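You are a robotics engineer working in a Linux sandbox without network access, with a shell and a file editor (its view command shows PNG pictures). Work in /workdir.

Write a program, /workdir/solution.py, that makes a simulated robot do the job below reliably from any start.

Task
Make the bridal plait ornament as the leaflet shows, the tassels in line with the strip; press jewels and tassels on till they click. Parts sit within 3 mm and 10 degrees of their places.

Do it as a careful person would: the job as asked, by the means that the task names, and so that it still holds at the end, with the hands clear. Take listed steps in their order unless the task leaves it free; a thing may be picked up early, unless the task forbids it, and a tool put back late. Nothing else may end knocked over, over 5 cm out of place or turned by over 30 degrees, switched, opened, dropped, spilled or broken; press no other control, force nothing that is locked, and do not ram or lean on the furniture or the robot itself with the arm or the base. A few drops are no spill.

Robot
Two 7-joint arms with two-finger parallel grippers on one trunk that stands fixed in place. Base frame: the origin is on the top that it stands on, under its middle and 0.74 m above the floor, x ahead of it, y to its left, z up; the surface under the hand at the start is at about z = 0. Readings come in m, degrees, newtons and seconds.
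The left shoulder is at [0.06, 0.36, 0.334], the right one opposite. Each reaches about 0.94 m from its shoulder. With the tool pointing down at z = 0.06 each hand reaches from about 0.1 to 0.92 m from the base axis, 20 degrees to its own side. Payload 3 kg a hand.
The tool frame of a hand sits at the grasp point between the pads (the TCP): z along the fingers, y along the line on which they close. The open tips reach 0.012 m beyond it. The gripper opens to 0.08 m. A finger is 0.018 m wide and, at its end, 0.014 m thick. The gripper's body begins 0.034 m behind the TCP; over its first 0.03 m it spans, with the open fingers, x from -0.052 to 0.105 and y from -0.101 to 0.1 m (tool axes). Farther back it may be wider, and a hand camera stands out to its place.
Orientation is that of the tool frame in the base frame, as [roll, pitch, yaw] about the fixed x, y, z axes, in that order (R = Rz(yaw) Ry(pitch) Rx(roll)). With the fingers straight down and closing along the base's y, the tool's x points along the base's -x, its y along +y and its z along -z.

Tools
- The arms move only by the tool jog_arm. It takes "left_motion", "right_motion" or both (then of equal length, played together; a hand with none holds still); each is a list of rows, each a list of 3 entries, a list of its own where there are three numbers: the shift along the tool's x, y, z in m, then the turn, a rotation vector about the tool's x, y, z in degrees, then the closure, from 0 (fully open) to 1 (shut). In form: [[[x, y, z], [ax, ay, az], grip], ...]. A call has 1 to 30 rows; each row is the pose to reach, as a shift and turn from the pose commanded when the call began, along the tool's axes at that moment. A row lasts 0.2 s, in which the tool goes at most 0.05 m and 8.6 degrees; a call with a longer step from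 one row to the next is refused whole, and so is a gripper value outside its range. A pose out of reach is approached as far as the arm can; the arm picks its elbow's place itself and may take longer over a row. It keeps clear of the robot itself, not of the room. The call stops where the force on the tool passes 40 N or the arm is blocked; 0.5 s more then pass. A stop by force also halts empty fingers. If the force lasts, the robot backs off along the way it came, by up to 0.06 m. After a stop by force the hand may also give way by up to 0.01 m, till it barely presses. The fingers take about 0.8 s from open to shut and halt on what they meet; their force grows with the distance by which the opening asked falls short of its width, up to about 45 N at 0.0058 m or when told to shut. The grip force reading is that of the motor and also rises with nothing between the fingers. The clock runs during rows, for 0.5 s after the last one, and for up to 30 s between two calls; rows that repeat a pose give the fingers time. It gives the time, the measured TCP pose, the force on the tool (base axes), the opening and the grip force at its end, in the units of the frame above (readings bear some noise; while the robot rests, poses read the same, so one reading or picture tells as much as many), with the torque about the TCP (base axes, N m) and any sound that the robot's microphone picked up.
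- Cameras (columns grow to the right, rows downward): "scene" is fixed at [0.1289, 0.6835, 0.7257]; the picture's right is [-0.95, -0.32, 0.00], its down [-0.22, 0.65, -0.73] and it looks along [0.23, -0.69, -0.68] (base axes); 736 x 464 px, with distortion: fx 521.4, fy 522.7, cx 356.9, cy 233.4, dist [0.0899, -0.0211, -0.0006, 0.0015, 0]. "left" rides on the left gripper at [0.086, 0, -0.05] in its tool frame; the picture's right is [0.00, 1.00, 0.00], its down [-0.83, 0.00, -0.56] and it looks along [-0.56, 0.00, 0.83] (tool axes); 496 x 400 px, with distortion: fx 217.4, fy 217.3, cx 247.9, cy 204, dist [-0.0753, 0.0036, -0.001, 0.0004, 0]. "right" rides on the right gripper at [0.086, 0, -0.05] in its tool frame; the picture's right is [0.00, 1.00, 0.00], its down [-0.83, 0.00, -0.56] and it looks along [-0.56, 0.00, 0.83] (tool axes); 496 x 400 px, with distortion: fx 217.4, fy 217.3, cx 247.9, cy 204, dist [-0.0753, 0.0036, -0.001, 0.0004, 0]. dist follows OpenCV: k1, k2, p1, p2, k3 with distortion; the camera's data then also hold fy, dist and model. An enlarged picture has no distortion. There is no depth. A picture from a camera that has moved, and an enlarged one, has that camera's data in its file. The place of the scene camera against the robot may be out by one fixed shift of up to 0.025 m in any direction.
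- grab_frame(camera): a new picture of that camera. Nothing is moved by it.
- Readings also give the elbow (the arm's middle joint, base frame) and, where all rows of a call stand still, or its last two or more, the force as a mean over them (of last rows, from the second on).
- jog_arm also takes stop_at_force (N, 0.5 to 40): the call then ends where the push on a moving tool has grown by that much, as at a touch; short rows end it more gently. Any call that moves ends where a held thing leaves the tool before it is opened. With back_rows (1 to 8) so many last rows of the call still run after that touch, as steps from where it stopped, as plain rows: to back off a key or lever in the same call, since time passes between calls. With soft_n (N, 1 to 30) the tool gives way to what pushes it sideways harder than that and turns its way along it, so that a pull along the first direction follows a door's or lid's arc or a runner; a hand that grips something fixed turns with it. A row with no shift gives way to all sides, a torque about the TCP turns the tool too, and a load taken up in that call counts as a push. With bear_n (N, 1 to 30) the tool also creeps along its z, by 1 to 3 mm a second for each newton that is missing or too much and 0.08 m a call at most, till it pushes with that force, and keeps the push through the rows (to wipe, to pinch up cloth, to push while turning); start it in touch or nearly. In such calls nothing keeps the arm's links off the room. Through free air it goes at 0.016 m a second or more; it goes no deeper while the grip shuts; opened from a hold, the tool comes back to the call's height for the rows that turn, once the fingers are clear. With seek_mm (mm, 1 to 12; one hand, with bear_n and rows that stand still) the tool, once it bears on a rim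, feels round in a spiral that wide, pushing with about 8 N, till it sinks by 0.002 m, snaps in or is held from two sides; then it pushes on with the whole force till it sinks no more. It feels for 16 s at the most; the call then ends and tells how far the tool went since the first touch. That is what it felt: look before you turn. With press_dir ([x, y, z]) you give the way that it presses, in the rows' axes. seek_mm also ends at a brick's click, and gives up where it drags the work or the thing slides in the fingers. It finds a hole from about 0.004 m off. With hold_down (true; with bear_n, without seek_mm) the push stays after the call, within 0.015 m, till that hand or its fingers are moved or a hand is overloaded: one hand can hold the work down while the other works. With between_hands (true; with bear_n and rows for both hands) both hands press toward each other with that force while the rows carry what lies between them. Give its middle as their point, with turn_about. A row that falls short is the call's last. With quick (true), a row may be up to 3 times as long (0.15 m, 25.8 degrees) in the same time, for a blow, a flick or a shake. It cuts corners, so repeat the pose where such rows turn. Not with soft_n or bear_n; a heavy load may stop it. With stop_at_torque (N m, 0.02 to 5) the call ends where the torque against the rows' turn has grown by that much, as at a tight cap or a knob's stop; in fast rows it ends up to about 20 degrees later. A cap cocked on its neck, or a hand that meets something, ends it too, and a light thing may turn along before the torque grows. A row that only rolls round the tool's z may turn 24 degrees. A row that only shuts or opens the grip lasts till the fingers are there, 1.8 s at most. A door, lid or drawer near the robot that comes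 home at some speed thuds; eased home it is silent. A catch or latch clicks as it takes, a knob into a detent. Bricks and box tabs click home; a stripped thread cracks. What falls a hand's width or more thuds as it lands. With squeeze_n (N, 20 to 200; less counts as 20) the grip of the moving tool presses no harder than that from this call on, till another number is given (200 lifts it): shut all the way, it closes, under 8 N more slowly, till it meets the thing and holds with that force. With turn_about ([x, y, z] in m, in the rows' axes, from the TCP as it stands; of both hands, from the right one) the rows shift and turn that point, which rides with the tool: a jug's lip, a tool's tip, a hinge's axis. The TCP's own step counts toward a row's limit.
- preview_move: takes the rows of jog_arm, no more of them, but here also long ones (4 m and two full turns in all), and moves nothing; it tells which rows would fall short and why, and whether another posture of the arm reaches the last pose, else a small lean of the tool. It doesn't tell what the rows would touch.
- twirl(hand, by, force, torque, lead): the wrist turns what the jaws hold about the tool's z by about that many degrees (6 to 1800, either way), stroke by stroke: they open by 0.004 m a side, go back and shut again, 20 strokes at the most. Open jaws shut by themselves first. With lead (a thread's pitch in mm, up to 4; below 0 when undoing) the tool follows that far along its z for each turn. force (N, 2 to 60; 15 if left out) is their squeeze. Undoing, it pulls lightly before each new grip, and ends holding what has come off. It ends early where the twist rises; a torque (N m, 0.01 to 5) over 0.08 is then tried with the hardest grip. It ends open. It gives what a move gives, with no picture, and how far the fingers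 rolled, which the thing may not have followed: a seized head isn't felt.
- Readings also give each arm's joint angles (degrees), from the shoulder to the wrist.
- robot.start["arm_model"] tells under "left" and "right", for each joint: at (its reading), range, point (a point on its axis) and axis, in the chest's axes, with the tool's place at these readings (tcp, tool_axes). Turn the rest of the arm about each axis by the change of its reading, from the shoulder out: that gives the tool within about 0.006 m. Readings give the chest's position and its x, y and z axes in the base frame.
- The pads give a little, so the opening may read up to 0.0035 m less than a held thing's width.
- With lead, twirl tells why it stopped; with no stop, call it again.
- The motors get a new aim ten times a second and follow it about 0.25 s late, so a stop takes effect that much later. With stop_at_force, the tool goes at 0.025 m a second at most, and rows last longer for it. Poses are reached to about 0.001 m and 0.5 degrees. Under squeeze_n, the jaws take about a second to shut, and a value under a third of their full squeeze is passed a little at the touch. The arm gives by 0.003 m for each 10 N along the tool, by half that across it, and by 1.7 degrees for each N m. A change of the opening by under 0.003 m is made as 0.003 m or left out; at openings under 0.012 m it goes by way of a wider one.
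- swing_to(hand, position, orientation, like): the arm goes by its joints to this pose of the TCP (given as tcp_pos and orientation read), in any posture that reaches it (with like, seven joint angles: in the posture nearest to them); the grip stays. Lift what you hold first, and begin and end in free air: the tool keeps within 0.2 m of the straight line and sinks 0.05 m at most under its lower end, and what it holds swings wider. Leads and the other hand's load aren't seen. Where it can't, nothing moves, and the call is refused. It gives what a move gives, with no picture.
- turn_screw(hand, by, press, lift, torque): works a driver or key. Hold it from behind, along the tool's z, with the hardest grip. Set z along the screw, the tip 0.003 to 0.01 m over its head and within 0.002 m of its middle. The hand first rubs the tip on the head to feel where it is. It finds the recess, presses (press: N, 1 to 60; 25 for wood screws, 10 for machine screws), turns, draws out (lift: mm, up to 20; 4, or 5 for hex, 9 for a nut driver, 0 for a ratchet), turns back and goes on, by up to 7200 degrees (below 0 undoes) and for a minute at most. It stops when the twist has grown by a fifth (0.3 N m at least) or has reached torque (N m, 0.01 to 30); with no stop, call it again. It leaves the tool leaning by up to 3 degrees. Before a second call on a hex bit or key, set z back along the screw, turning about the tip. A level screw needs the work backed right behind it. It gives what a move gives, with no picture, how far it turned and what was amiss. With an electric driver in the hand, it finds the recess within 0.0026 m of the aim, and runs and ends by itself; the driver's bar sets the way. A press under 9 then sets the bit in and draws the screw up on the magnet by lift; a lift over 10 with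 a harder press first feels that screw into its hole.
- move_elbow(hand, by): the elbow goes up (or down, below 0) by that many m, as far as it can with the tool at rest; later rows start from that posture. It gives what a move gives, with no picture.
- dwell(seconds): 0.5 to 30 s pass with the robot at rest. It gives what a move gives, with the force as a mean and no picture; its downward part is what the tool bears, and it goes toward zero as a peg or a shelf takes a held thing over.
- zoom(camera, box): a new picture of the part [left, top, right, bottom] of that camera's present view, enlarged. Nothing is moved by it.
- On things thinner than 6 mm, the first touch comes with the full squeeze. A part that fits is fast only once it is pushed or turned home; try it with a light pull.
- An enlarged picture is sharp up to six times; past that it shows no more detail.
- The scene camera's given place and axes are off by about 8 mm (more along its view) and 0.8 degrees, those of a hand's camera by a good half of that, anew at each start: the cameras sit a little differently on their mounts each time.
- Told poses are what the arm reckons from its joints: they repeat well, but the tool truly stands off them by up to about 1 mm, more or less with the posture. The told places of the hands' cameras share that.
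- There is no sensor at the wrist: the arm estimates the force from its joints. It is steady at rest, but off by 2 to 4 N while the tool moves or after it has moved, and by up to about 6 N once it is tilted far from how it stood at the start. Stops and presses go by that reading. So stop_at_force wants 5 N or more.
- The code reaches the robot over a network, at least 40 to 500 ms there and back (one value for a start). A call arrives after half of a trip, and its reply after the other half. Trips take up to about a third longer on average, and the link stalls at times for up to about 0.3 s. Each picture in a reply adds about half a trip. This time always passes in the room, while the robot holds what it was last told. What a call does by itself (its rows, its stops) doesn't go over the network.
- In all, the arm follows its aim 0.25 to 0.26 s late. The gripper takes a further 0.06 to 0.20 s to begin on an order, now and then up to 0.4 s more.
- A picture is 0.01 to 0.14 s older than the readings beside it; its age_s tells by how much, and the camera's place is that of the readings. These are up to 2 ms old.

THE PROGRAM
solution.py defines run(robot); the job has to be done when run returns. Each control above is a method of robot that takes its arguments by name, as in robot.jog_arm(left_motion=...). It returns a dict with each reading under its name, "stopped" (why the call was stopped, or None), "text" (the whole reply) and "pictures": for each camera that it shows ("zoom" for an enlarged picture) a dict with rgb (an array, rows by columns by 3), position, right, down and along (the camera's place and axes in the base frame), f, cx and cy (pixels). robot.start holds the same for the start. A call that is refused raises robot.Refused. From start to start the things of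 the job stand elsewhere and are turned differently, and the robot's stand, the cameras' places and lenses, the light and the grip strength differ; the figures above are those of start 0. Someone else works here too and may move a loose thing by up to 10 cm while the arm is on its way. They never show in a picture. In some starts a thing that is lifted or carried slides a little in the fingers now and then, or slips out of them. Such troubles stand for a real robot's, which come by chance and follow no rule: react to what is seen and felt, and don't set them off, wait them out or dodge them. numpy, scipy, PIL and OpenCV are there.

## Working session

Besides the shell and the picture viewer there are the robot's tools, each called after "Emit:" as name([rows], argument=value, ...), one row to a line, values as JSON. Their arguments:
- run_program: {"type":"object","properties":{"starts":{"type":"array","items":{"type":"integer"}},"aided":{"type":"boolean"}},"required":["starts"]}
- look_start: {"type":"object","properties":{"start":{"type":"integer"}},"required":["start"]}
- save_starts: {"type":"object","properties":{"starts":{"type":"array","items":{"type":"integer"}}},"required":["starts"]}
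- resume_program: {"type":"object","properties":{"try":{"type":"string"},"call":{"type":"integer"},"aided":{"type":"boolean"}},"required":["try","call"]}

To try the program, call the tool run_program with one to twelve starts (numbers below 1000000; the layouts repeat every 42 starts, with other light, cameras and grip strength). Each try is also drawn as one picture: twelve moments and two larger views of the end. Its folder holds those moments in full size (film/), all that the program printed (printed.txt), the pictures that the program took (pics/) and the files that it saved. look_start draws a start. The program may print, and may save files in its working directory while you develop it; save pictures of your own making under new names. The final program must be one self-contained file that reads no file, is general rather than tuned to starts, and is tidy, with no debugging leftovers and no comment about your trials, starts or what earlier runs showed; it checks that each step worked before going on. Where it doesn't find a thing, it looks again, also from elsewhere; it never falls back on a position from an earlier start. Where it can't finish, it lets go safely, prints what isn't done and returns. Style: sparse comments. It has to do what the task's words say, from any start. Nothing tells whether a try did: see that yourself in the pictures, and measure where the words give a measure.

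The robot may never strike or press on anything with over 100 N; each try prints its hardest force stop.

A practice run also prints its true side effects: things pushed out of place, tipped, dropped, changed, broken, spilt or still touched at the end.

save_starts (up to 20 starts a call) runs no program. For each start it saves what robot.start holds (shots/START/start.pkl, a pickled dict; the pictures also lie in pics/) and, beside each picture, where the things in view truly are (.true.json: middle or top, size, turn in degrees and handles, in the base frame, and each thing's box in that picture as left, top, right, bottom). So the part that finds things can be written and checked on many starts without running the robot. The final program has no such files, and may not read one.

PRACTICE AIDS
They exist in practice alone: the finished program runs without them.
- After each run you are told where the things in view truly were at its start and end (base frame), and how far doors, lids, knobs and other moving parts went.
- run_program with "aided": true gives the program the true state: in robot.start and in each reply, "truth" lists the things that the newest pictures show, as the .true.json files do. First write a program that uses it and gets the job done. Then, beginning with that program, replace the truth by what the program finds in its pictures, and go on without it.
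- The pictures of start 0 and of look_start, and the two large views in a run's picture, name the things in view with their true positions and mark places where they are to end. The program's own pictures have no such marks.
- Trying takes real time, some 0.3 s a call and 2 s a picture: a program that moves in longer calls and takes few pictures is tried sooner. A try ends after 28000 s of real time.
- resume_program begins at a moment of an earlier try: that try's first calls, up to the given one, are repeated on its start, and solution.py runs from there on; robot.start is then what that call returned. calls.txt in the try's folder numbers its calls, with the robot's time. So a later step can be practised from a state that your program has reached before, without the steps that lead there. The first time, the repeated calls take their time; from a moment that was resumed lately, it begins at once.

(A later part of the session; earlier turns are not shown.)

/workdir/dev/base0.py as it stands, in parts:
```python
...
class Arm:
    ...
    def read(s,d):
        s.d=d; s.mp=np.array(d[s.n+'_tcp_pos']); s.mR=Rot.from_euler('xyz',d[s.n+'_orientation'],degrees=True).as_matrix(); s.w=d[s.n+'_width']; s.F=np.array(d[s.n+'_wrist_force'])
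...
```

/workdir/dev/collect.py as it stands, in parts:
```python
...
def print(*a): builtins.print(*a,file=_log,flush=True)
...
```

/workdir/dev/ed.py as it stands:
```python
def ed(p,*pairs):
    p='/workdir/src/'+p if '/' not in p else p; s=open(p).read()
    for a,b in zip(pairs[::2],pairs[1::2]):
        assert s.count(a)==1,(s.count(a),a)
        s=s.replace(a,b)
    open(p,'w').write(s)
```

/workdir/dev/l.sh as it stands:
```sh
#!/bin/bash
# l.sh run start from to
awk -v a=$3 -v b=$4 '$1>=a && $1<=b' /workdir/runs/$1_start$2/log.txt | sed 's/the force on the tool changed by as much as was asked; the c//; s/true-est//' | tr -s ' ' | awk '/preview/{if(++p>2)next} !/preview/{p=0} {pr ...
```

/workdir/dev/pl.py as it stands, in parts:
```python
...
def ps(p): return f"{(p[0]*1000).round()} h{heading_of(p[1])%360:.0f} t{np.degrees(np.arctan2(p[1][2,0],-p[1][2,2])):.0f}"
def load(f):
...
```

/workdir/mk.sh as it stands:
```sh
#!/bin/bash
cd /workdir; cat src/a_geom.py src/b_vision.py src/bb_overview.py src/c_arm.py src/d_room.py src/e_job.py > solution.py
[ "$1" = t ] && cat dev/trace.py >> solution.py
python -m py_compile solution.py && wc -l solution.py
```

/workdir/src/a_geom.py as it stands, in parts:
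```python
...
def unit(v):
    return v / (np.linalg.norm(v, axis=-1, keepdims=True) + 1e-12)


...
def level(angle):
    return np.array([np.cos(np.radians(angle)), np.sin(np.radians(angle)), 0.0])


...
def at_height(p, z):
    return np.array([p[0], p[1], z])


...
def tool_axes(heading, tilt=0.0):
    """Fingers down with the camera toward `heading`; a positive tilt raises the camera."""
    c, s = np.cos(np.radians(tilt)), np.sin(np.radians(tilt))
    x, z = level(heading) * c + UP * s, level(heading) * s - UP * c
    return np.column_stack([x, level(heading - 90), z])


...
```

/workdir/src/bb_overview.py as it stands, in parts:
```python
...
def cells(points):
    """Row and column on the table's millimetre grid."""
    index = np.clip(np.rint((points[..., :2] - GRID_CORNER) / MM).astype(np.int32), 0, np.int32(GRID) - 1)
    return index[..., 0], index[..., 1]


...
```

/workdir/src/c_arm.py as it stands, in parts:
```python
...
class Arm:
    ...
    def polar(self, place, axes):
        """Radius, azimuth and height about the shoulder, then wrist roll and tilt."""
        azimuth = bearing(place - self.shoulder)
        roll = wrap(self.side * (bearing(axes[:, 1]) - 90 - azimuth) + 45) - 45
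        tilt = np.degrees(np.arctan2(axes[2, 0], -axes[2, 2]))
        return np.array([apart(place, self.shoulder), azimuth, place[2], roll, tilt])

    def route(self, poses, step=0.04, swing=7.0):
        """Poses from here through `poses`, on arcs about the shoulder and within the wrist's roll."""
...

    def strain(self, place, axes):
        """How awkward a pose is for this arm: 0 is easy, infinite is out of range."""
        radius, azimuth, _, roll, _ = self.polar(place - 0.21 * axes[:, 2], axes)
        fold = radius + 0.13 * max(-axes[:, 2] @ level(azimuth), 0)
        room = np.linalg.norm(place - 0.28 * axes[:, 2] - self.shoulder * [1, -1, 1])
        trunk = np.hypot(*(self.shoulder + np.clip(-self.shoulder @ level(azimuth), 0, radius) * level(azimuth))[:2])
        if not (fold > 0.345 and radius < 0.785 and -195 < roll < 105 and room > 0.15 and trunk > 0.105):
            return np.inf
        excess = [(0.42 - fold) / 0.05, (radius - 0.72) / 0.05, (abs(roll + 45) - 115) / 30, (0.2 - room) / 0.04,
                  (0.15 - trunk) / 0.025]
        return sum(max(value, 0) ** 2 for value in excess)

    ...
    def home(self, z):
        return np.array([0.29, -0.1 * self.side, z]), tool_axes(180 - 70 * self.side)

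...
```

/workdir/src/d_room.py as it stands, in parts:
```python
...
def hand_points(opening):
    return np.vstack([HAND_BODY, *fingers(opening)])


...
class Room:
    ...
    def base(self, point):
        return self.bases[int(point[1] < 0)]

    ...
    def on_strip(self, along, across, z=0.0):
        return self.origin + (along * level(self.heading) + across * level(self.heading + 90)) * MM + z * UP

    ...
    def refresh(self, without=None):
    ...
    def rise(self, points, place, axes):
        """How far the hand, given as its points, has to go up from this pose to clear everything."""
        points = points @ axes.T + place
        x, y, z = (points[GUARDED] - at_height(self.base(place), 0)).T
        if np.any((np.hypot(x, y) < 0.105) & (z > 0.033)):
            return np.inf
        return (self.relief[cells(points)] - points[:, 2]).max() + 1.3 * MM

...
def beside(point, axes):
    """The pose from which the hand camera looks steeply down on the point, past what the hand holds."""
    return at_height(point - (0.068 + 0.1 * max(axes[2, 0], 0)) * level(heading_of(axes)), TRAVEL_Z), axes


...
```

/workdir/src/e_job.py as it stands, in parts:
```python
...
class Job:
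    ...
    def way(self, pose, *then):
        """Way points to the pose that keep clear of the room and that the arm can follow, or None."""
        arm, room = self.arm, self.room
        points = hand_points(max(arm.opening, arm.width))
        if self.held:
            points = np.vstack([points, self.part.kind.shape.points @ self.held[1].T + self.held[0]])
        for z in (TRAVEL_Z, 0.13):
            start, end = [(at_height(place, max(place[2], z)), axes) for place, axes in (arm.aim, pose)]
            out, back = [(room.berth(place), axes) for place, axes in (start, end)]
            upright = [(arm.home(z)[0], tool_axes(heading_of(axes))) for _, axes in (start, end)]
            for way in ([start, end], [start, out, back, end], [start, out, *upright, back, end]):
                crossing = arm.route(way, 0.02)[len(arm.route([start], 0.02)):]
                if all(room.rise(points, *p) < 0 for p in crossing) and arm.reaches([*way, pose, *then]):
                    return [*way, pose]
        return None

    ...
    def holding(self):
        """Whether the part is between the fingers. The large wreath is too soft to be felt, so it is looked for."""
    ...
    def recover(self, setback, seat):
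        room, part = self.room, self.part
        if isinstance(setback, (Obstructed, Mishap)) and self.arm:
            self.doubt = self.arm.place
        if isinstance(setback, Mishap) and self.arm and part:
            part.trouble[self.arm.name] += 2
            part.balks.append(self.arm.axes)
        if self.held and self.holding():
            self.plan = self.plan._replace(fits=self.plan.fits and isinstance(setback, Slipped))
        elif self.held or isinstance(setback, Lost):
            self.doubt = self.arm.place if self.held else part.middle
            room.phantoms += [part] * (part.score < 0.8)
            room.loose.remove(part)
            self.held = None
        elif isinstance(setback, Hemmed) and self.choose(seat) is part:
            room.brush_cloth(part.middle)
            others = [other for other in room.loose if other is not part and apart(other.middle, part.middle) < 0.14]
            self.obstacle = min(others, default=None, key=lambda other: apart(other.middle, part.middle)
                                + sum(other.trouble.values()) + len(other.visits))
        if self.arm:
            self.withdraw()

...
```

```bash
cd /workdir && python - <<'E'
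import sys; sys.argv=['x']
exec(open('/workdir/dev/pl.py').read())
J,seat=load(f'/workdir/runs/041_start33/dump281.pkl'); a=J.arm; R=J.room; R.refresh(without=J.part)
pose=beside(R.on_strip(*seat.stud),tool_axes(270))
pts=np.vstack([hand_points(0.02),J.part.kind.shape.points@J.held[1].T+J.held[0]])
for p in a.route([(at_height(a.aim[0],.13),a.aim[1]),(at_height(pose[0],.13),pose[1])],0.02):
    r=R.rise(pts,*p)
    if r>0:
        W=pts@p[1].T+p[0]; k=np.argmax(R.relief[cells(W)]-W[:,2]); print(ps(p),round(r,3),W[k],pts[k],R.tall[cells(W[k])],R.cloth[cells(W[k])])
cv2.imwrite('dev/t.png',cv2.applyColorMap(np.uint8(np.clip(R.relief/.3,0,1)**.5*255),cv2.COLORMAP_TURBO)[::-2,::-2])
E
```

```text
[ 489. -217.  130.] h131 t0 0.004 [ 0.57 -0.15  0.16] [ 0.    0.1  -0.03] 0.16662598 0.0
[ 493. -202.  130.] h136 t0 0.037 [ 0.58 -0.14  0.16] [-0.02  0.1  -0.03] 0.19995117 0.0
[ 496. -188.  130.] h141 t0 0.029 [ 0.58 -0.12  0.16] [-0.02  0.1  -0.03] 0.19165039 0.0
[ 498. -173.  130.] h146 t0 0.018 [ 0.57 -0.1   0.16] [-0.02  0.1  -0.03] 0.18054199 0.0
[ 500. -158.  130.] h151 t0 0.004 [ 0.57 -0.08  0.16] [-0.02  0.1  -0.03] 0.16662598 0.0
[ 502. -143.  130.] h156 t0 0.029 [ 0.56 -0.16  0.12] [-0.06  0.01  0.01] 0.1472168 0.0
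[ 503. -127.  130.] h161 t0 0.041 [ 0.56 -0.14  0.12] [-0.06  0.    0.01] 0.1583252 0.0
[ 503. -111.  130.] h166 t0 0.045 [ 0.56 -0.12  0.12] [-0.06  0.    0.01] 0.16113281 0.0
[503. -95. 130.] h171 t0 0.045 [ 0.56 -0.1   0.12] [-0.06  0.    0.01] 0.16113281 0.0
[502. -79. 130.] h176 t0 0.043 [ 0.56 -0.08  0.12] [-0.06 -0.    0.01] 0.1583252 0.0
[501. -63. 130.] h181 t0 0.04 [ 0.56 -0.06  0.12] [-0.06 -0.    0.01] 0.15551758 0.0
[499. -46. 130.] h186 t0 0.035 [ 0.56 -0.04  0.12] [-0.06 -0.    0.01] 0.15283203 0.0
[497. -30. 130.] h191 t0 0.026 [ 0.56 -0.02  0.12] [-0.06 -0.    0.01] 0.14172363 0.0
[494. -13. 130.] h196 t0 0.014 [0.55 0.   0.12] [-0.06 -0.    0.01] 0.13061523 0.0
```

View /workdir/dev/t.png

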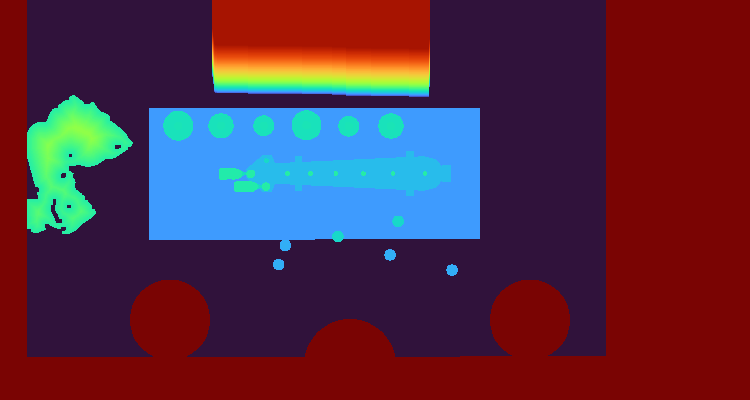

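```bash
cd /workdir && python - <<'E'
exec(open('dev/ed.py').read())
ed('src/c_arm.py','''    def strain(self, place, axes):
        """How awkward a pose is for this arm: 0 is easy, infinite is out of range."""
        radius, azimuth, _, roll, _ = self.polar(place - 0.21 * axes[:, 2], axes)
        fold = radius + 0.13 * max(-axes[:, 2] @ level(azimuth), 0)
        room = np.linalg.norm(place - 0.28 * axes[:, 2] - self.shoulder * [1, -1, 1])
''','''    def fold(self, place, axes):
        """How far out the forearm stays. At about 0.3 m it meets the arm's own base."""
        wrist = at_height(place - 0.21 * axes[:, 2] - self.shoulder, 0)
        return np.linalg.norm(wrist) + 0.13 * max(-axes[:, 2] @ unit(wrist), 0)

    def strain(self, place, axes):
        """How awkward a pose is for this arm: 0 is easy, infinite is out of range."""
        radius, azimuth, _, roll, _ = self.polar(place - 0.21 * axes[:, 2], axes)
        fold, room = self.fold(place, axes), np.linalg.norm(place - 0.28 * axes[:, 2] - self.shoulder * [1, -1, 1])
''')
ed('src/e_job.py','''            for way in ([start, end], [start, out, back, end], [start, out, *upright, back, end]):
                crossing = arm.route(way, 0.02)[len(arm.route([start], 0.02)):]
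                if all(room.rise(points, *p) < 0 for p in crossing) and arm.reaches([*way, pose, *then]):
                    return [*way, pose]
''','''            for detour in ([], [out, back], [out, *upright, back], [out, arm.home(z), back]):
                crossing = arm.route([start, *detour, end], 0.02)[len(arm.route([start], 0.02)):]
                free = all(room.rise(points, *step) < 0 and arm.fold(*step) > 0.33 for step in crossing)
                if free and arm.reaches([start, *detour, end, pose, *then]):
                    return [start, *detour, end, pose]
''','''        if self.held and self.holding():
            self.plan = self.plan._replace(fits=self.plan.fits and isinstance(setback, Slipped))
''','''        if self.held and self.holding():
            if not isinstance(setback, Slipped):
                self.plan = self.plan._replace(fits=False)
                part.balks.append(self.plan.pick[1])
''')
E
python - <<'E'
import sys; sys.argv=['x']
exec(open('/workdir/dev/pl.py').read())
J,seat=load(f'/workdir/runs/041_start33/dump281.pkl'); a=J.arm; R=J.room; R.refresh(without=J.part)
pose=beside(R.on_strip(*seat.stud),tool_axes(270))
def reaches(p):
    print('preview',len(p)); return False
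a.reaches=reaches
J.way(pose)
E
./mk.sh t
```

```text
preview 7
preview 6
preview 7
preview 6
1678 solution.py
```

Emit:
run_program(starts=[33,36,37,38,39,41], aided=true)

```text
start 33: the program ran to its end; ended at 812 s after 580 calls; force stops 0; side effects: none; picture: runs/042_start33/film.png
truly, at the start (base frame, m): large bud wreath middle [0.448, 0.087, 0.028], turned -90.0 degrees; large bud wreath middle [0.448, 0.342, 0.028], turned -59.0 degrees; medium bud wreath middle [0.448, -0.083, 0.028], turned -28.0 degrees; medium bud wreath middle [0.448, 0.257, 0.028], turned 3.0 degrees; small bud wreath middle [0.448, 0.002, 0.028], turned 34.0 degrees; small bud wreath middle [0.448, 0.172, 0.028], turned 65.0 degrees; jewel middle [0.172, 0.143, 0.007], turned -49.0 degrees; jewel middle [0.259, -0.098, 0.019], turned 148.0 degrees; jewel middle [0.228, 0.026, 0.019], turned -115.0 degrees; jewel middle [0.208, 0.13, 0.01], turned 93.0 degrees; jewel middle [0.163, -0.204, 0.007], turned -86.0 degrees; jewel middle [0.191, -0.08, 0.007], turned -153.0 degrees; tassel middle [0.19, 0.233, 0.01], turned 51.0 degrees; tassel middle [0.267, 0.148, 0.022], turned 81.0 degrees; plait ornament leaflet middle [0.615, 0.055, 0.133], turned -91.0 degrees; plait strip middle [0.353, 0.01, 0.025], turned -90.0 degrees
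truly, at the end (base frame, m): large bud wreath middle [0.354, -0.152, 0.025], turned -136.0 degrees; large bud wreath middle [0.356, -0.088, 0.025], turned -120.0 degrees; medium bud wreath middle [0.357, -0.028, 0.025], turned 16.0 degrees; medium bud wreath middle [0.359, 0.026, 0.025], turned -14.0 degrees; small bud wreath middle [0.361, 0.077, 0.025], turned 78.0 degrees; small bud wreath middle [0.362, 0.123, 0.025], turned 108.0 degrees; jewel middle [0.357, -0.028, 0.038], turned -80.0 degrees; jewel middle [0.362, 0.123, 0.038], turned 161.0 degrees; jewel middle [0.36, 0.077, 0.038], turned -102.0 degrees; jewel middle [0.356, -0.088, 0.038], turned 144.0 degrees; jewel middle [0.354, -0.152, 0.038], turned -73.0 degrees; jewel middle [0.359, 0.027, 0.038], turned -124.0 degrees; tassel middle [0.337, 0.193, 0.031], turned -90.0 degrees; tassel middle [0.365, 0.223, 0.031], turned -92.0 degrees; tassel middle [0.388, 0.192, 0.031], turned -89.0 degrees
The ornament is complete.

start 36: the program ran to its end; ended at 716 s after 494 calls; force stops 0; side effects: none; picture: runs/042_start36/film.png
truly, at the start (base frame, m): large bud wreath middle [0.448, 0.087, 0.028], turned -90.0 degrees; large bud wreath middle [0.448, 0.342, 0.028], turned -59.0 degrees; medium bud wreath middle [0.448, -0.083, 0.028], turned -28.0 degrees; medium bud wreath middle [0.448, 0.257, 0.028], turned 3.0 degrees; small bud wreath middle [0.448, 0.002, 0.028], turned 34.0 degrees; small bud wreath middle [0.448, 0.172, 0.028], turned 65.0 degrees; jewel middle [0.231, 0.068, 0.019], turned 122.0 degrees; jewel middle [0.194, 0.321, 0.007], turned -92.0 degrees; jewel middle [0.241, -0.213, 0.019], turned 14.0 degrees; jewel middle [0.19, -0.231,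 0.007], turned 85.0 degrees; jewel middle [0.175, -0.186, 0.007], turned -171.0 degrees; jewel middle [0.205, 0.004, 0.01], turned 99.0 degrees; tassel middle [0.229, 0.336, 0.022], turned 87.0 degrees; tassel middle [0.308, 0.342, 0.022], turned -115.0 degrees; tassel middle [0.318, 0.248, 0.022], turned 21.0 degrees; plait ornament leaflet middle [0.628, 0.09, 0.133], turned -92.0 degrees
truly, at the end (base frame, m): large bud wreath middle [0.352, -0.149, 0.025], turned -120.0 degrees; large bud wreath middle [0.352, -0.086, 0.025], turned -120.0 degrees; medium bud wreath middle [0.352, -0.026, 0.025], turned 2.0 degrees; medium bud wreath middle [0.353, 0.029, 0.025], turned 18.0 degrees; small bud wreath middle [0.353, 0.08, 0.025], turned 64.0 degrees; small bud wreath middle [0.353, 0.125, 0.025], turned -40.0 degrees; jewel middle [0.353, 0.08, 0.038], turned 107.0 degrees; jewel middle [0.353, -0.085, 0.038], turned -132.0 degrees; jewel middle [0.353, -0.026, 0.038], turned 28.0 degrees; jewel middle [0.354, 0.126, 0.038], turned 125.0 degrees; jewel middle [0.352, -0.149, 0.038], turned -156.0 degrees; jewel middle [0.353, 0.029, 0.038], turned -135.0 degrees; tassel middle [0.38, 0.195, 0.031], turned -90.0 degrees; tassel middle [0.327, 0.195, 0.031], turned -89.0 degrees; tassel middle [0.354, 0.225, 0.031], turned -91.0 degrees
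The ornament is complete.

start 37: the program ran to its end; ended at 790 s after 592 calls; force stops 0; side effects: none; picture: runs/042_start37/film.png
truly, at the start (base frame, m): large bud wreath middle [0.448, -0.013, 0.028], turned -90.0 degrees; large bud wreath middle [0.448, 0.242, 0.028], turned -59.0 degrees; medium bud wreath middle [0.448, -0.183, 0.028], turned -28.0 degrees; medium bud wreath middle [0.448, 0.157, 0.028], turned 3.0 degrees; small bud wreath middle [0.448, -0.098, 0.028], turned 34.0 degrees; small bud wreath middle [0.448, 0.072, 0.028], turned 65.0 degrees; jewel middle [0.243, -0.294, 0.019], turned 139.0 degrees; jewel middle [0.276, -0.185, 0.019], turned 136.0 degrees; jewel middle [0.383, -0.329, 0.019], turned 164.0 degrees; jewel middle [0.19, -0.073, 0.007], turned -131.0 degrees; jewel middle [0.261, 0.046, 0.019], turned 46.0 degrees; jewel middle [0.181, -0.168, 0.007], turned 6.0 degrees; tassel middle [0.186, 0.273, 0.01], turned 77.0 degrees; tassel middle [0.161, 0.189, 0.01], turned 175.0 degrees; tassel middle [0.263, -0.106, 0.022], turned 73.0 degrees; plait ornament leaflet middle [0.609, -0.057, 0.133], turned -93.0 degrees
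truly, at the end (base frame, m): large bud wreath middle [0.354, -0.25, 0.025], turned -149.0 degrees; large bud wreath middle [0.354, -0.187, 0.025], turned -104.0 degrees; medium bud wreath middle [0.353, -0.127, 0.025], turned 17.0 degrees; medium bud wreath middle [0.353, -0.071, 0.025], turned -12.0 degrees; small bud wreath middle [0.353, -0.021, 0.025], turned 79.0 degrees; small bud wreath middle [0.353, 0.025, 0.025], turned 110.0 degrees; jewel middle [0.354, -0.127, 0.038], turned 169.0 degrees; jewel middle [0.353, -0.072, 0.038], turned 151.0 degrees; jewel middle [0.354, -0.25, 0.038], turned 149.0 degrees; jewel middle [0.353, 0.025, 0.038], turned -100.0 degrees; jewel middle [0.353, -0.021, 0.038], turned 62.0 degrees; jewel middle [0.354, -0.186, 0.038], turned 75.0 degrees; tassel middle [0.327, 0.094, 0.031], turned -90.0 degrees; tassel middle [0.379, 0.095, 0.031], turned -89.0 degrees; tassel middle [0.353, 0.124, 0.031], turned -90.0 degrees
The ornament is complete.

start 38: the program ran to its end; ended at 847 s after 527 calls; force stops 0; side effects: none; picture: runs/042_start38/film.png
truly, at the start (base frame, m): large bud wreath middle [0.448, 0.087, 0.028], turned -90.0 degrees; large bud wreath middle [0.448, 0.342, 0.028], turned -59.0 degrees; medium bud wreath middle [0.448, -0.083, 0.028], turned -28.0 degrees; medium bud wreath middle [0.448, 0.257, 0.028], turned 3.0 degrees; small bud wreath middle [0.448, 0.002, 0.028], turned 34.0 degrees; small bud wreath middle [0.448, 0.172, 0.028], turned 65.0 degrees; jewel middle [0.236, -0.295, 0.007], turned -35.0 degrees; jewel middle [0.187, -0.01, 0.007], turned -31.0 degrees; jewel middle [0.284, -0.254, 0.019], turned 92.0 degrees; jewel middle [0.166, -0.174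, 0.007], turned -168.0 degrees; jewel middle [0.163, 0.192, 0.007], turned 134.0 degrees; jewel middle [0.273, 0.094, 0.019], turned 83.0 degrees; tassel middle [0.208, 0.086, 0.01], turned 98.0 degrees; tassel middle [0.198, 0.258, 0.01], turned -90.0 degrees; tassel middle [0.315, 0.377, 0.022], turned 119.0 degrees; plait ornament leaflet middle [0.62, 0.05, 0.133], turned -88.0 degrees
truly, at the end (base frame, m): large bud wreath middle [0.353, -0.147, 0.025], turned -135.0 degrees; large bud wreath middle [0.353, -0.083, 0.025], turned -119.0 degrees; medium bud wreath middle [0.353, -0.024, 0.025], turned 1.0 degrees; medium bud wreath middle [0.353, 0.031, 0.025], turned -13.0 degrees; small bud wreath middle [0.353, 0.082, 0.025], turned 64.0 degrees; small bud wreath middle [0.353, 0.128, 0.025], turned 94.0 degrees; jewel middle [0.353, -0.147, 0.038], turned 1.0 degrees; jewel middle [0.353, 0.032, 0.038], turned -46.0 degrees; jewel middle [0.353, -0.023, 0.038], turned 107.0 degrees; jewel middle [0.353, -0.083, 0.038], turned -138.0 degrees; jewel middle [0.353, 0.082, 0.038], turned 116.0 degrees; jewel middle [0.353, 0.128, 0.038], turned 82.0 degrees; tassel middle [0.327, 0.198, 0.031], turned -89.0 degrees; tassel middle [0.354, 0.228, 0.031], turned -92.0 degrees; tassel middle [0.379, 0.198, 0.031], turned -90.0 degrees
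The ornament is complete.

start 39: the program ran to its end; ended at 964 s after 672 calls; force stops 0; side effects: none; picture: runs/042_start39/film.png
truly, at the start (base frame, m): large bud wreath middle [0.448, 0.087, 0.028], turned -90.0 degrees; large bud wreath middle [0.448, 0.342, 0.028], turned -59.0 degrees; medium bud wreath middle [0.448, -0.083, 0.028], turned -28.0 degrees; medium bud wreath middle [0.448, 0.257, 0.028], turned 3.0 degrees; small bud wreath middle [0.448, 0.002, 0.028], turned 34.0 degrees; small bud wreath middle [0.448, 0.172, 0.028], turned 65.0 degrees; jewel middle [0.28, 0.118, 0.019], turned -179.0 degrees; jewel middle [0.191, 0.002, 0.007], turned -178.0 degrees; jewel middle [0.172, -0.165, 0.007], turned 26.0 degrees; jewel middle [0.227, -0.175, 0.019], turned 176.0 degrees; jewel middle [0.266, -0.212, 0.019], turned -89.0 degrees; jewel middle [0.167, 0.174, 0.007], turned 115.0 degrees; tassel middle [0.214, 0.113, 0.015], turned 49.0 degrees; tassel middle [0.208, 0.25, 0.017], turned 14.0 degrees; tassel middle [0.357, 0.256, 0.022], turned -113.0 degrees; plait ornament leaflet middle [0.614, 0.06, 0.133], turned -92.0 degrees
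truly, at the end (base frame, m): large bud wreath middle [0.354, -0.149, 0.025], turned -117.0 degrees; large bud wreath middle [0.353, -0.085, 0.025], turned -119.0 degrees; medium bud wreath middle [0.352, -0.025, 0.025], turned 19.0 degrees; medium bud wreath middle [0.352, 0.03, 0.025], turned -12.0 degrees; small bud wreath middle [0.352, 0.08, 0.025], turned 80.0 degrees; small bud wreath middle [0.351, 0.126, 0.025], turned 34.0 degrees; jewel middle [0.352, 0.08, 0.038], turned 166.0 degrees; jewel middle [0.352, 0.03, 0.038], turned 152.0 degrees; jewel middle [0.353, -0.149, 0.038], turned 43.0 degrees; jewel middle [0.353, -0.085, 0.038], turned -170.0 degrees; jewel middle [0.352, -0.025, 0.038], turned -87.0 degrees; jewel middle [0.352, 0.126, 0.038], turned 88.0 degrees; tassel middle [0.377, 0.196, 0.031], turned -90.0 degrees; tassel middle [0.325, 0.195, 0.031], turned -89.0 degrees; tassel middle [0.351, 0.226, 0.031], turned -89.0 degrees
The ornament is complete.

start 41: the program ran to its end; ended at 739 s after 552 calls; force stops 0; side effects: none; picture: runs/042_start41/film.png
truly, at the start (base frame, m): large bud wreath middle [0.448, -0.013, 0.028], turned -90.0 degrees; large bud wreath middle [0.448, 0.242, 0.028], turned -59.0 degrees; medium bud wreath middle [0.448, -0.183, 0.028], turned -28.0 degrees; medium bud wreath middle [0.448, 0.157, 0.028], turned 3.0 degrees; small bud wreath middle [0.448, -0.098, 0.028], turned 34.0 degrees; small bud wreath middle [0.448, 0.072, 0.028], turned 65.0 degrees; jewel middle [0.287, 0.055, 0.019], turned 124.0 degrees; jewel middle [0.171, 0.078, 0.007], turned 163.0 degrees; jewel middle [0.18, -0.274, 0.007], turned -123.0 degrees; jewel middle [0.188, -0.236, 0.007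], turned -144.0 degrees; jewel middle [0.205, -0.103, 0.007], turned -139.0 degrees; jewel middle [0.187, 0.016, 0.007], turned -82.0 degrees; tassel middle [0.283, 0.246, 0.022], turned -90.0 degrees; tassel middle [0.183, 0.148, 0.01], turned 133.0 degrees; tassel middle [0.18, 0.25, 0.01], turned 53.0 degrees; plait ornament leaflet middle [0.611, -0.038, 0.133], turned -87.0 degrees
truly, at the end (base frame, m): large bud wreath middle [0.354, -0.247, 0.025], turned -149.0 degrees; large bud wreath middle [0.353, -0.184, 0.025], turned -103.0 degrees; medium bud wreath middle [0.353, -0.124, 0.025], turned 2.0 degrees; medium bud wreath middle [0.353, -0.069, 0.025], turned -12.0 degrees; small bud wreath middle [0.352, -0.019, 0.025], turned 64.0 degrees; small bud wreath middle [0.352, 0.027, 0.025], turned 111.0 degrees; jewel middle [0.353, -0.018, 0.038], turned 139.0 degrees; jewel middle [0.352, 0.028, 0.038], turned 133.0 degrees; jewel middle [0.354, -0.247, 0.038], turned -92.0 degrees; jewel middle [0.353, -0.183, 0.038], turned 96.0 degrees; jewel middle [0.353, -0.124, 0.038], turned -63.0 degrees; jewel middle [0.353, -0.069, 0.038], turned -172.0 degrees; tassel middle [0.352, 0.127, 0.031], turned -90.0 degrees; tassel middle [0.326, 0.097, 0.031], turned -90.0 degrees; tassel middle [0.378, 0.097, 0.031], turned -90.0 degrees
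The ornament is complete.
```

```bash
cd /workdir && cat dev/sum.py | head -30; python dev/sum.py 042 1500; grep "pin origin" runs/042_start33/log.txt | tr -s ' ' | tr '\n' ';'
```

```text
import sys,glob,re
# condensed log: only seats with something unusual
for f in sorted(glob.glob(f'/workdir/runs/{sys.argv[1]}*/log.txt')):
    L=['','']+open(f).read().split('\n'); print('#####',f.split('/')[3],L[-2][:200])
    blocks=[[]]
    for l in L:
        if ' == ' in l: blocks.append([])
        blocks[-1].append(l)
    for b in blocks:
        out=[]
        for l in b:
            n=l.split()[0] if l.split() else ''
            if 'SETBACK' in l: out.append(f"{n}:{l.split('SETBACK ')[1].split(' |')[0][:70]}")
            elif 'RELAY' in l: m=re.search(r'w(\S+) .*?h(\d+) t(\S+) ->.*h(\d+) t(\S+)',l); out.append(f"{n}:relay(w{m[1]} t{m[3]}>{m[5]})")
            elif 'slide(tool)' in l:
                v=[float(x) for x in l.split('[')[1].split(']')[0].split()]; t=re.search(r'tilt (\d+)/(\d+)',l)
                if max(map(abs,v))>1.6 or abs(int(t[1])-int(t[2]))>3: out.append(f"{n}:slide{v}t{t[1]}")
            elif ' loc ' in l and 'true-est' in l:
                v=[float(x) for x in l.split('true-est [')[1].split(']')[0].split()]; a=int(re.search(r'lean (\d+)',l)[1]); t=int(re.search(r'tilt (\d+)',l)[1])
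                if max(map(abs,v))>1.7 or abs(a-t)>8: out.append(f"{n}:LOC{v} {a}/{t}")
            elif 'REFUSED' in l or 'Error' in l or ('heard' in l and 'snap' not in l): out.append(l.strip()[:110])
        st=sum(' stop the force' in l for l in b); tk=sum('FIT' in l for l in b); pv=sum('preview' in l for l in b)
        if st>2: out.append(f'stops={st}')
        if tk>1: out.append(f'fits={tk}')
        if pv>3: out.append(f'previews={pv}')
        if out: print(' ',re.sub(r' +\(real.*| on stud','',b[0].split('== ')[-1])[:22],'|','; '.join(out)[:int(sys.argv[2]) if sys.argv[2:] else 600])
##### 042_start33 580  812 END real 1610 cpu 81 MB 517 []
  green jewel 5 | 328:relay(w20 t0>52); stops=3
  tassel 1 | stops=3
  tassel 2 | 428:relay(w13.5 t0>0)
  tassel 3 | 477:relay(w20 t46>58); 498:LOC[1.1, -0.5, -0.0] 73/108; 505:LOC[1.3, -0.4, 0.2] 74/108; 512:LOC[1.5, -0.3, 0.2] 75/108; 512:Hemmed no way to take the tassel; 527:relay(w68.5 t-33>58); 542:relay(w68.5 t15>15); stops=3
##### 042_start36 494  716 END real 1397 cpu 49 MB 505 []
  green jewel 3 | 289:relay(w20 t0>52)
  red jewel 6 | stops=3
  tassel 3 | 454:relay(w68.5 t42>42)
##### 042_start37 592  790 END real 1601 cpu 72 MB 506 []
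  green jewel 3 | stops=3
  red jewel 4 | stops=3
  green jewel 5 | 335:relay(w20 t-33>52); 352:relay(w20 t-15>52); stops=3
  tassel 1 | 416:Lost the tassel is not where it was; 428:relay(w13.5 t15>15)
  tassel 2 | 464:relay(w68.5 t-15>-33); 479:LOC[0.4, 0.2, 0.1] 119/108; 482:relay(w68.5 t42>-33); 498:relay(w68.5 t15>-15)
  tassel 3 | 537:LOC[0.0, 1.9, -0.6] 0/1; 540:LOC[0.2, 1.8, -0.6] 0/1; 540:relay(w20 t42>42); 561:Slipped stopped in row 7 (right hand): the held thing left the tool; t; fits=2
##### 042_start38 527  847 END real 1632 cpu 55 MB 506 []
  green jewel 1 | stops=3
  tassel 1 | 386:relay(w68.5 t-15>-33); 401:LOC[0.6, -0.4, 0.8] 117/108; 406:relay(w68.5 t-33>58); stops=3
  tassel 2 | 449:relay(w13.5 t0>0)
  tassel 3 | 489:relay(w20 t0>0); stops=3
##### 042_start39 672  964 END real 1843 cpu 86 MB 507 []
  green jewel 1 | 261:slide[1.7, 0.7, 0.5]t0
  red jewel 4 | 322:Slipped stopped in row 5 (left hand): the held thing left the tool; th; fits=2
  red jewel 6 | stops=3
  tassel 2 | 422:Hemmed no way to take the tassel; 430:relay(w13.5 t0>-15)
  tassel 3 | 471:LOC[0.3, -0.3, -1.5] 113/90; 474:LOC[-0.5, 0.3, -0.7] 106/90; 479:Hemmed no way to take the tassel; 491:Hemmed no way to take the tassel; 502:LOC[-0.5, 0.5, -1.4] 115/90; 507:LOC[0.1, 0.0, -0.1] 102/90; 507:Hemmed no way to take the tassel; 522:relay(w68.5 t0>0); 541:LOC[-0.9, -1.0, 1.8] 121/108; 557:LOC[-0.2, 0.4, -0.5] 71/108; 579:LOC[-0.5, 0.3, -0.4] 73/108; 579:Hemmed no way to take the tassel; 584:Lost the jewel is not where it was; 606:relay(w68.5 t-25>58); 621:relay(w68.5 t0>52); 637:relay(w68.5 t-15>52); stops=3
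##### 042_start41 552  739 END real 1470 cpu 57 MB 506 []
  green jewel 1 | 249:Lost the jewel is not where it was
  green jewel 5 | 357:relay(w20 t-33>52); 372:relay(w20 t-15>52)
  tassel 2 | 455:relay(w13.5 t0>0); 478:Slipped stopped in row 12 (right hand): the held thing left the tool; ; fits=2
  tassel 3 | 512:relay(w68.5 t-15>-15); stops=3
104 100 pin origin [353.3 9.4];126 124 pin origin [353.2 9.6];148 148 pin origin [353. 10.2];170 174 pin origin [352.9 10. ];203 221 pin origin [352.9 10.6];229 248 pin origin [352.9 10.6];251 272 pin origin [353.2 10.4];270 297 pin origin [351.7 11.7];289 321 pin origin [351.9 12.2];314 357 pin origin [352.4 12.1];352 415 pin origin [350.5 10.7];381 467 pin origin [350.5 11.4];410 516 pin origin [350.7 10.1];451 587 pin origin [361.4 8. ];566 790 pin origin [363.2 6.2];
```

```bash
cd /workdir && bash dev/l.sh 042 33 400 460; bash dev/l.sh 042 33 560 580; for s in 36 37 38 39 41; do grep "pin origin" runs/042_start$s/log.txt | sed 's/.*origin//' | tr -s ' ' | tr '\n' ' '; echo; done
```

```text
403 501 loc r None [269.2 174. 12. ] lean 0 yaw -99 | [ 0.1 0.2 -0.6] tilt 1 yaw 81.0
403 501 take 2.8 w13.5 a0 s0 [269.1 174.1 28. ] h81 t0 -> FIT [350.3 199.4 36.5] h270 t0
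407 510 width 12.9 held [-0. 0. 16.5] pitch 0.0 yaw 180 j[ 48. 31. 20. 121. -20. 31. -179.]
410 516 pin origin [350.7 10.1]
412 518 slide(tool) [0. 0.1 0.4] tilt 1/0 yaw -91.0
413 518 straight h269.9 | [-0.1 -0. -0.4] tilt 1 yaw -91.0
414 521 stop [351.1 198.8 37.7] [-0.6, -1.6, -0.3]
415 521 straight h269.9 | [-0.2 -0.3 0.3] tilt 1 yaw -91.0
416 525 stop [351.2 198.4 37.6] [0.2, 0.4, 2.8]
417 525 straight h269.9 | [-0.3 0.1 0.4] tilt 1 yaw -91.0
418 530 heard snap
418 530 stop [351.2 198.1 36.5] [0.1, 2.2, -1.2]
418 530 release [351.2 198.1 36.5] h270 t-0 j[ 74. 41. -12. 108. 14. 33. -37.]
420 533 == tassel 2 (real 1114 cpu 36)
425 540 loc r None [207.6 254.9 0. ] lean 0 yaw -127 | [-0.9 -0. -0.6] tilt 1 yaw 51.0
428 548 loc r None [207.9 254.8 0. ] lean 0 yaw -128 | [-0.8 -0.2 -0.6] tilt 1 yaw 51.0
428 548 take 13.6 w13.5 a31 s0 [230.4 234.2 25.7] h228 t0 -> RELAY [187.9 39.2 26.2] h210 t0
432 556 width 12.9 held [-0.8 0. 27.6] pitch -0.1 yaw 0 j[ 94. 36. -20. 111. 20. 36. 13.]
435 561 release [172.8 63.3 28.2] h210 t0 j[ 98. 24. -17. 145. 30. 14. 22.]
443 575 loc r None [170.6 65.9 0. ] lean 0 yaw -161 | [ 0.4 0.2 -0.6] tilt 1 yaw 19.0
444 575 take 1.1 w13.5 a0 s0 [170.6 65.9 16. ] h19 t0 -> FIT [324.5 168.1 36.5] h270 t0
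448 583 width 13.3 held [ 0.8 -0. 15.5] pitch 0.0 yaw -180 j[ 66. 14. 8. 148. -7. 18. -119.]
451 587 pin origin [361.4 8. ]
453 589 slide(tool) [-0.3 0.3 -0.1] tilt 1/0 yaw -90.0
454 589 straight h269.8 | [-0.3 0.3 0.1] tilt 1 yaw -90.0
455 592 stop [335.2 167.6 37.1] [1.3, -2.1, -0.2]
456 592 straight h269.9 | [-0.2 0.7 -0.2] tilt 1 yaw -90.0
457 596 heard snap
457 596 stop [335.2 167.2 35. ] [0.5, 0.4, -0.8]
457 596 release [335.2 167.2 35. ] h270 t-0 j[ 76. 37. -12. 116. 15. 29. -38.]
459 598 == tassel 3 (real 1234 cpu 44)
563 786 width 13.3 held [-0.1 0. 15.9] pitch 0.2 yaw -0 j[ 61. 16. 14. 146. -13. 19. -4.]
566 790 pin origin [363.2 6.2]
568 791 slide(tool) [-0.2 -0.4 0.2] tilt 1/0 yaw -90.0
569 791 straight h90.1 | [-0.4 -0.2 -0.2] tilt 1 yaw -90.0
570 794 stop [389.5 164.3 37.8] [-0.9, -0.5, -1.1]
571 794 straight h90.1 | [-0.5 0.2 -0.5] tilt 1 yaw -90.0
572 798 stop [389.3 164.2 37.4] [-1.0, 1.1, -1.0]
573 798 straight h90.1 | [-0.3 0.3 -0.1] tilt 0 yaw -90.0
574 802 heard snap
574 802 stop [389.2 164.4 34.2] [-3.5, 0.9, 6.0]
574 802 release [389.2 164.4 34.2] h90 t0 j[ 26. 17. 3. 157. -9. 7. -52.]
580 812 END real 1610 cpu 81 MB 517 []
 [352.9 9.6]  [352.4 9.7]  [352.5 10.2]  [352.2 10.1]  [352.2 10.6]  [352.4 10.7]  [352.4 10.5]  [352.8 11.1]  [352. 11.1]  [352.1 11.9]  [352.7 11.3]  [352.3 12.1]  [352.7 11.5]  [353. 9.8]  [353.5 9.1] 
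 [352.5 -91. ]  [352.7 -91. ]  [352.6 -90.6]  [352.5 -90.6]  [353.3 -90.2]  [353.1 -89.9]  [353.4 -90.4]  [353.7 -89.6]  [353.4 -88.7]  [353.3 -87.8]  [354.9 -88.1]  [355. -89.4]  [353.2 -90.8]  [352.6 -91.9]  [352.6 -91.5] 
 [353.2 9.9]  [353.3 9.9]  [353.3 10.3]  [352.7 10. ]  [352.8 10. ]  [352.7 10. ]  [353.2 9.1]  [353.1 8.9]  [353.2 9.2]  [353.6 9.8]  [353.7 10.4]  [352.8 10.6]  [354.4 10.6]  [353.7 11.2]  [353.1 11.5] 
 [353.3 10.3]  [353.2 10.6]  [353.2 11. ]  [353. 10.9]  [352.5 11.1]  [352.3 11.1]  [353. 10.4]  [353.1 9.9]  [353.2 9.8]  [352.7 10.5]  [350.8 10.8]  [352.9 12.6]  [353.4 13.5]  [353.9 13.3]  [352.1 10.9] 
 [352.9 -89.9]  [352.5 -90.1]  [352.6 -90.1]  [352.4 -90. ]  [353.1 -89.9]  [354.2 -90.1]  [352.8 -91. ]  [352.1 -90.8]  [352.7 -90.8]  [354. -90.]  [353.9 -89.3]  [353.9 -88.5]  [351.9 -88. ]  [352.3 -88. ]  [352.2 -88.3] 
```

```bash
cd /workdir && bash dev/l.sh 042 39 415 660 | grep -v "stop \[\|straight\|slide\|pin origin" | cut -c1-150; ls runs/042_start39/*.pkl; cat dev/ov.py; cat dev/locall.py
```

```text
419 530 loc r None [240.1 127.6 20.6] lean 94 yaw -131 | [-0.2 -1.3 -0.3] tilt 90 yaw 49.0
422 536 loc r None [239.7 127.5 19.9] lean 96 yaw -131 | [ 0. -1. 0.3] tilt 90 yaw 49.0
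422 536 SETBACK Hemmed no way to take the tassel | [ 0. -1. 0.3] tilt 90 yaw 49.0
427 542 loc r None [236.9 257.8 12.8] lean 14 yaw -166 | [ 0.5 -0.7 0.7] tilt 14 yaw 14.0
430 548 loc r None [236.6 257.8 12.9] lean 14 yaw -166 | [ 0.8 -0.6 0.5] tilt 14 yaw 14.0
430 548 take 7.8 w13.5 a0 s0 [234.8 257.2 28.5] h14 t0 -> RELAY [299.3 250. 28.3] h0 t-15
434 556 width 13.3 held [ 2. 0. 15.7] pitch -14.2 yaw -180 j[ 58. 39. 16. 105. -16. 38. -109.]
437 560 release [299.6 250.4 27.6] h0 t-15 j[ 47. 50. 21. 95. -4. 45. -115.]
444 567 loc r None [298.1 250.8 12. ] lean 0 yaw -179 | [-0.6 -1.2 -0.6] tilt 1 yaw 1.0
445 567 take 0.9 w13.5 a0 s0 [298.1 250.8 28. ] h1 t0 -> FIT [327.4 171.4 36.5] h270 t0
449 576 width 13.2 held [ 0.7 -0. 15.8] pitch -0.0 yaw 180 j[ 56. 40. 14. 102. -14. 40. -104.]
458 590 heard snap
458 590 release [328. 173.2 34.2] h270 t-0 j[ 67. 36. -4. 116. 5. 28. -30.]
460 593 == tassel 3 (real 1229 cpu 43)
471 608 loc l None [238.1 126.8 26. ] lean 113 yaw -131 | [ 0.3 -0.3 -1.5] tilt 90 yaw 49.0
474 612 loc l None [223.9 139.4 24.1] lean 106 yaw -130 | [-0.5 0.3 -0.7] tilt 90 yaw 49.0
479 624 loc l None [239.4 126.8 21. ] lean 96 yaw -131 | [ 0.1 -0.3 0.4] tilt 90 yaw 49.0
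479 624 SETBACK Hemmed no way to take the tassel | [ 0.1 -0.3 0.4] tilt 90 yaw 49.0
491 646 loc r None [239.5 127.6 20.3] lean 97 yaw -130 | [ 0.1 -0.8 -0.1] tilt 90 yaw 49.0
491 646 SETBACK Hemmed no way to take the tassel | [ 0.1 -0.8 -0.1] tilt 90 yaw 49.0
502 663 loc l None [224.3 138.5 26.5] lean 115 yaw -131 | [-0.5 0.5 -1.4] tilt 90 yaw 49.0
507 674 loc l None [239.3 126.5 21.4] lean 102 yaw -131 | [ 0.1 0. -0.1] tilt 90 yaw 49.0
507 674 SETBACK Hemmed no way to take the tassel | [ 0.1 0. -0.1] tilt 90 yaw 49.0
519 695 loc r None [239.6 127.7 20.2] lean 96 yaw -130 | [ 0. -0.8 -0.4] tilt 90 yaw 49.0
522 700 loc r None [239.7 127.6 20.4] lean 97 yaw -131 | [-0.1 -1. -0. ] tilt 90 yaw 49.0
522 700 take 36.6 w68.5 a0 s0 [214.5 113.5 25.7] h305 t0 -> RELAY [270.2 99.4 36.4] h270 t0
526 708 width 68.9 held [ 9.4 -27.5 10. ] pitch -95.9 yaw 90 j[ 57. 21. 14. 137. -12. 23. -44.]
534 725 release [ 387.2 -239.7 91.7] h300 t-25 j[ 10. 3. 5. 157. 44. 35. -146.]
541 733 loc r None [ 425.3 -208. 25.6] lean 121 yaw -137 | [-0.9 -1. 1.8] tilt 108 yaw 43.0
545 750 loc r None [ 425.6 -208.7 25.9] lean 110 yaw -137 | [-0.5 -1. -0.5] tilt 108 yaw 43.0
557 771 loc l None [ 411.4 -195.2 19.5] lean 71 yaw -137 | [-0.2 0.4 -0.5] tilt 108 yaw 43.0
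568 791 loc r None [ 426. -210.3 26.6] lean 111 yaw -138 | [-1. 0.2 0.2] tilt 108 yaw 43.0
579 810 loc l None [ 411.4 -194.9 19.8] lean 73 yaw -136 | [-0.5 0.3 -0.4] tilt 108 yaw 43.0
579 810 SETBACK Hemmed no way to take the tassel | [-0.5 0.3 -0.4] tilt 108 yaw 43.0
584 814 SETBACK Lost the jewel is not where it was | [-30. -12.8 29. ] tilt 0 yaw 43.0
590 817 stock tN(398,-221)1.00
601 838 loc r None [ 426.2 -210.1 26.4] lean 111 yaw -138 | [-1.2 0.1 0.1] tilt 108 yaw 43.0
606 854 loc r None [ 426.1 -210. 26.5] lean 111 yaw -138 | [-1.1 0. 0. ] tilt 108 yaw 43.0
606 854 take 33.2 w68.5 a0 s0 [ 397.6 -219.2 30. ] h132 t-25 -> RELAY [ 456.7 -321.1 21.8] h210 t58
610 862 width 68.3 held [-9.6 27.5 9.3] pitch 86.2 yaw -90 j[106. 26. -68. 164. -9. 5. 96.]
613 870 release [ 456.6 -320.6 21.9] h210 t58 j[ 24. 43. -11. 112. -8. 82. -13.]
620 878 loc r None [ 430.5 -301.1 13.9] lean 113 yaw -61 | [-0.4 -0.1 0.3] tilt 108 yaw 120.0
621 878 take 34.2 w68.5 a0 s0 [ 435.9 -329.6 16.9] h209 t0 -> RELAY [270. 56. 28.] h270 t52
625 890 width 68.4 held [-8.4 27.5 2.8] pitch 113.4 yaw -90 j[ 14. 8. -8. 160. 5. 13. -28.]
628 897 release [271.1 58.7 30.2] h270 t52 j[ 63. 45. 8. 102. -21. 85. -7.]
636 908 loc r None [241.7 59.4 18.9] lean 69 yaw 1 | [-0.6 -0.2 -0.1] tilt 72 yaw -179.0
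637 908 take 19.4 w68.5 a0 s0 [269.5 48.9 28.6] h271 t-15 -> RELAY [269.9 5.5 28.5] h270 t52
641 916 width 68.3 held [-8. 27.5 12.1] pitch 54.5 yaw -90 j[ 33. 19. 26. 152. -0. -1. -34.]
644 922 release [271.1 7. 30.8] h270 t52 j[ 65. 39. 3. 114. -20. 78. -8.]
652 932 loc r None [243.6 1.2 12. ] lean 0 yaw 1 | [-0.1 -0.5 -0.6] tilt 1 yaw -179.0
653 932 take 9.1 w13.5 a0 s0 [243.6 1.2 28. ] h181 t0 -> FIT [379.9 171.3 36.5] h270 t0
657 941 width 13.3 held [ 0.4 -0. 15.5] pitch 0.1 yaw -180 j[ 66. 11. -2. 154. 2. 15. 61.]
runs/042_start39/dump422.pkl
runs/042_start39/dump479.pkl
runs/042_start39/dump491.pkl
runs/042_start39/dump507.pkl
runs/042_start39/dump579.pkl
runs/042_start39/trace.pkl
import sys; A=sys.argv[1:]; sys.argv=['x']
exec(open('/workdir/dev/loc.py').read())
ims=[]
for a in A:
    run,n=a.split(':'); n=int(n); P=[p for p in pairs(run) if n in(p[0]['n'],p[1]['n'])]
    if not P:
        e=[e for e in trace(run) if e['n']==n][0]; i=gam(view(e).rgb); k=280/max(i.shape); ims+=[cv2.resize(i,None,fx=k,fy=k,interpolation=cv2.INTER_AREA)]; continue
    P,G,lost=relocate(P[0]); print(a,lost,P.middle*1000,f"{lean(P.axes):.0f}")
    for g in G:
        im=overlay(g[0],P.kind.shape,P.place,P.axes); k=280/max(im.shape); ims.append(cv2.resize(im,None,fx=k,fy=k,interpolation=cv2.INTER_AREA))
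        ims.append(cv2.resize(np.uint8(np.clip(g[2].evidence[...,[BODY,TINT,HOLE]]*100+128,0,255)),ims[-1].shape[1::-1]))
sheet(ims,4)
import sys; B=sys.argv[1:]; sys.argv=['x']
exec(open('/workdir/dev/loc.py').read())
done=set(); S={}; part=int(B[0])
for f in sorted((f for b in B[1:] for f in glob.glob(f'/workdir/runs/{b}*/trace.pkl')),reverse=True):
    run=f.split('/')[3]; s=run.split('start')[1]
    if s in done: continue
    done.add(s)
    if len(done)%2!=part: continue
    seen={}
    for es in pairs(run):
        e=es[0]; k=kind_of(e); mid=e['part'][2]+e['part'][3]@k.shape.middle
        t=min((t for t in e['truth'] if k.name in t['name']),key=lambda t:np.linalg.norm(t['centre']-mid),default=None)
        real=t and apart(t['centre'],mid)<.02; key=tuple(np.round(t['centre'] if real else mid,2))
        if B[-1] in ("tassel","jewel") and k.name!=B[-1]: continue
        seen[key]=seen.get(key,0)+1
        if seen[key]>2: continue
        P,G,lost=relocate(es); lk=min(float(k.shape.likeness(g[2],P.place,P.axes)) for g in G)
        if not real:
            if not lost: print(run,e['n'],k.name,'FALSE',(P.middle*1000).round(),f"{lk:.2f}",t and ((t['centre']-P.middle)*1000).round(),flush=True)
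            continue
        err=(t['centre']-P.middle)*1000
        if lost or abs(err).max()>1.7 or abs(lean(P.axes)-t['tilt'])>9: print(run,e['n'],k.name,lost,err.round(1),f"lean {lean(P.axes):.0f}/{t['tilt']} {lk:.2f}",flush=True)
        else: S.setdefault(k.name,[]).append(lk)
for k,v in S.items(): print(k,len(v),np.percentile(v,[0,2,10,50]))
```

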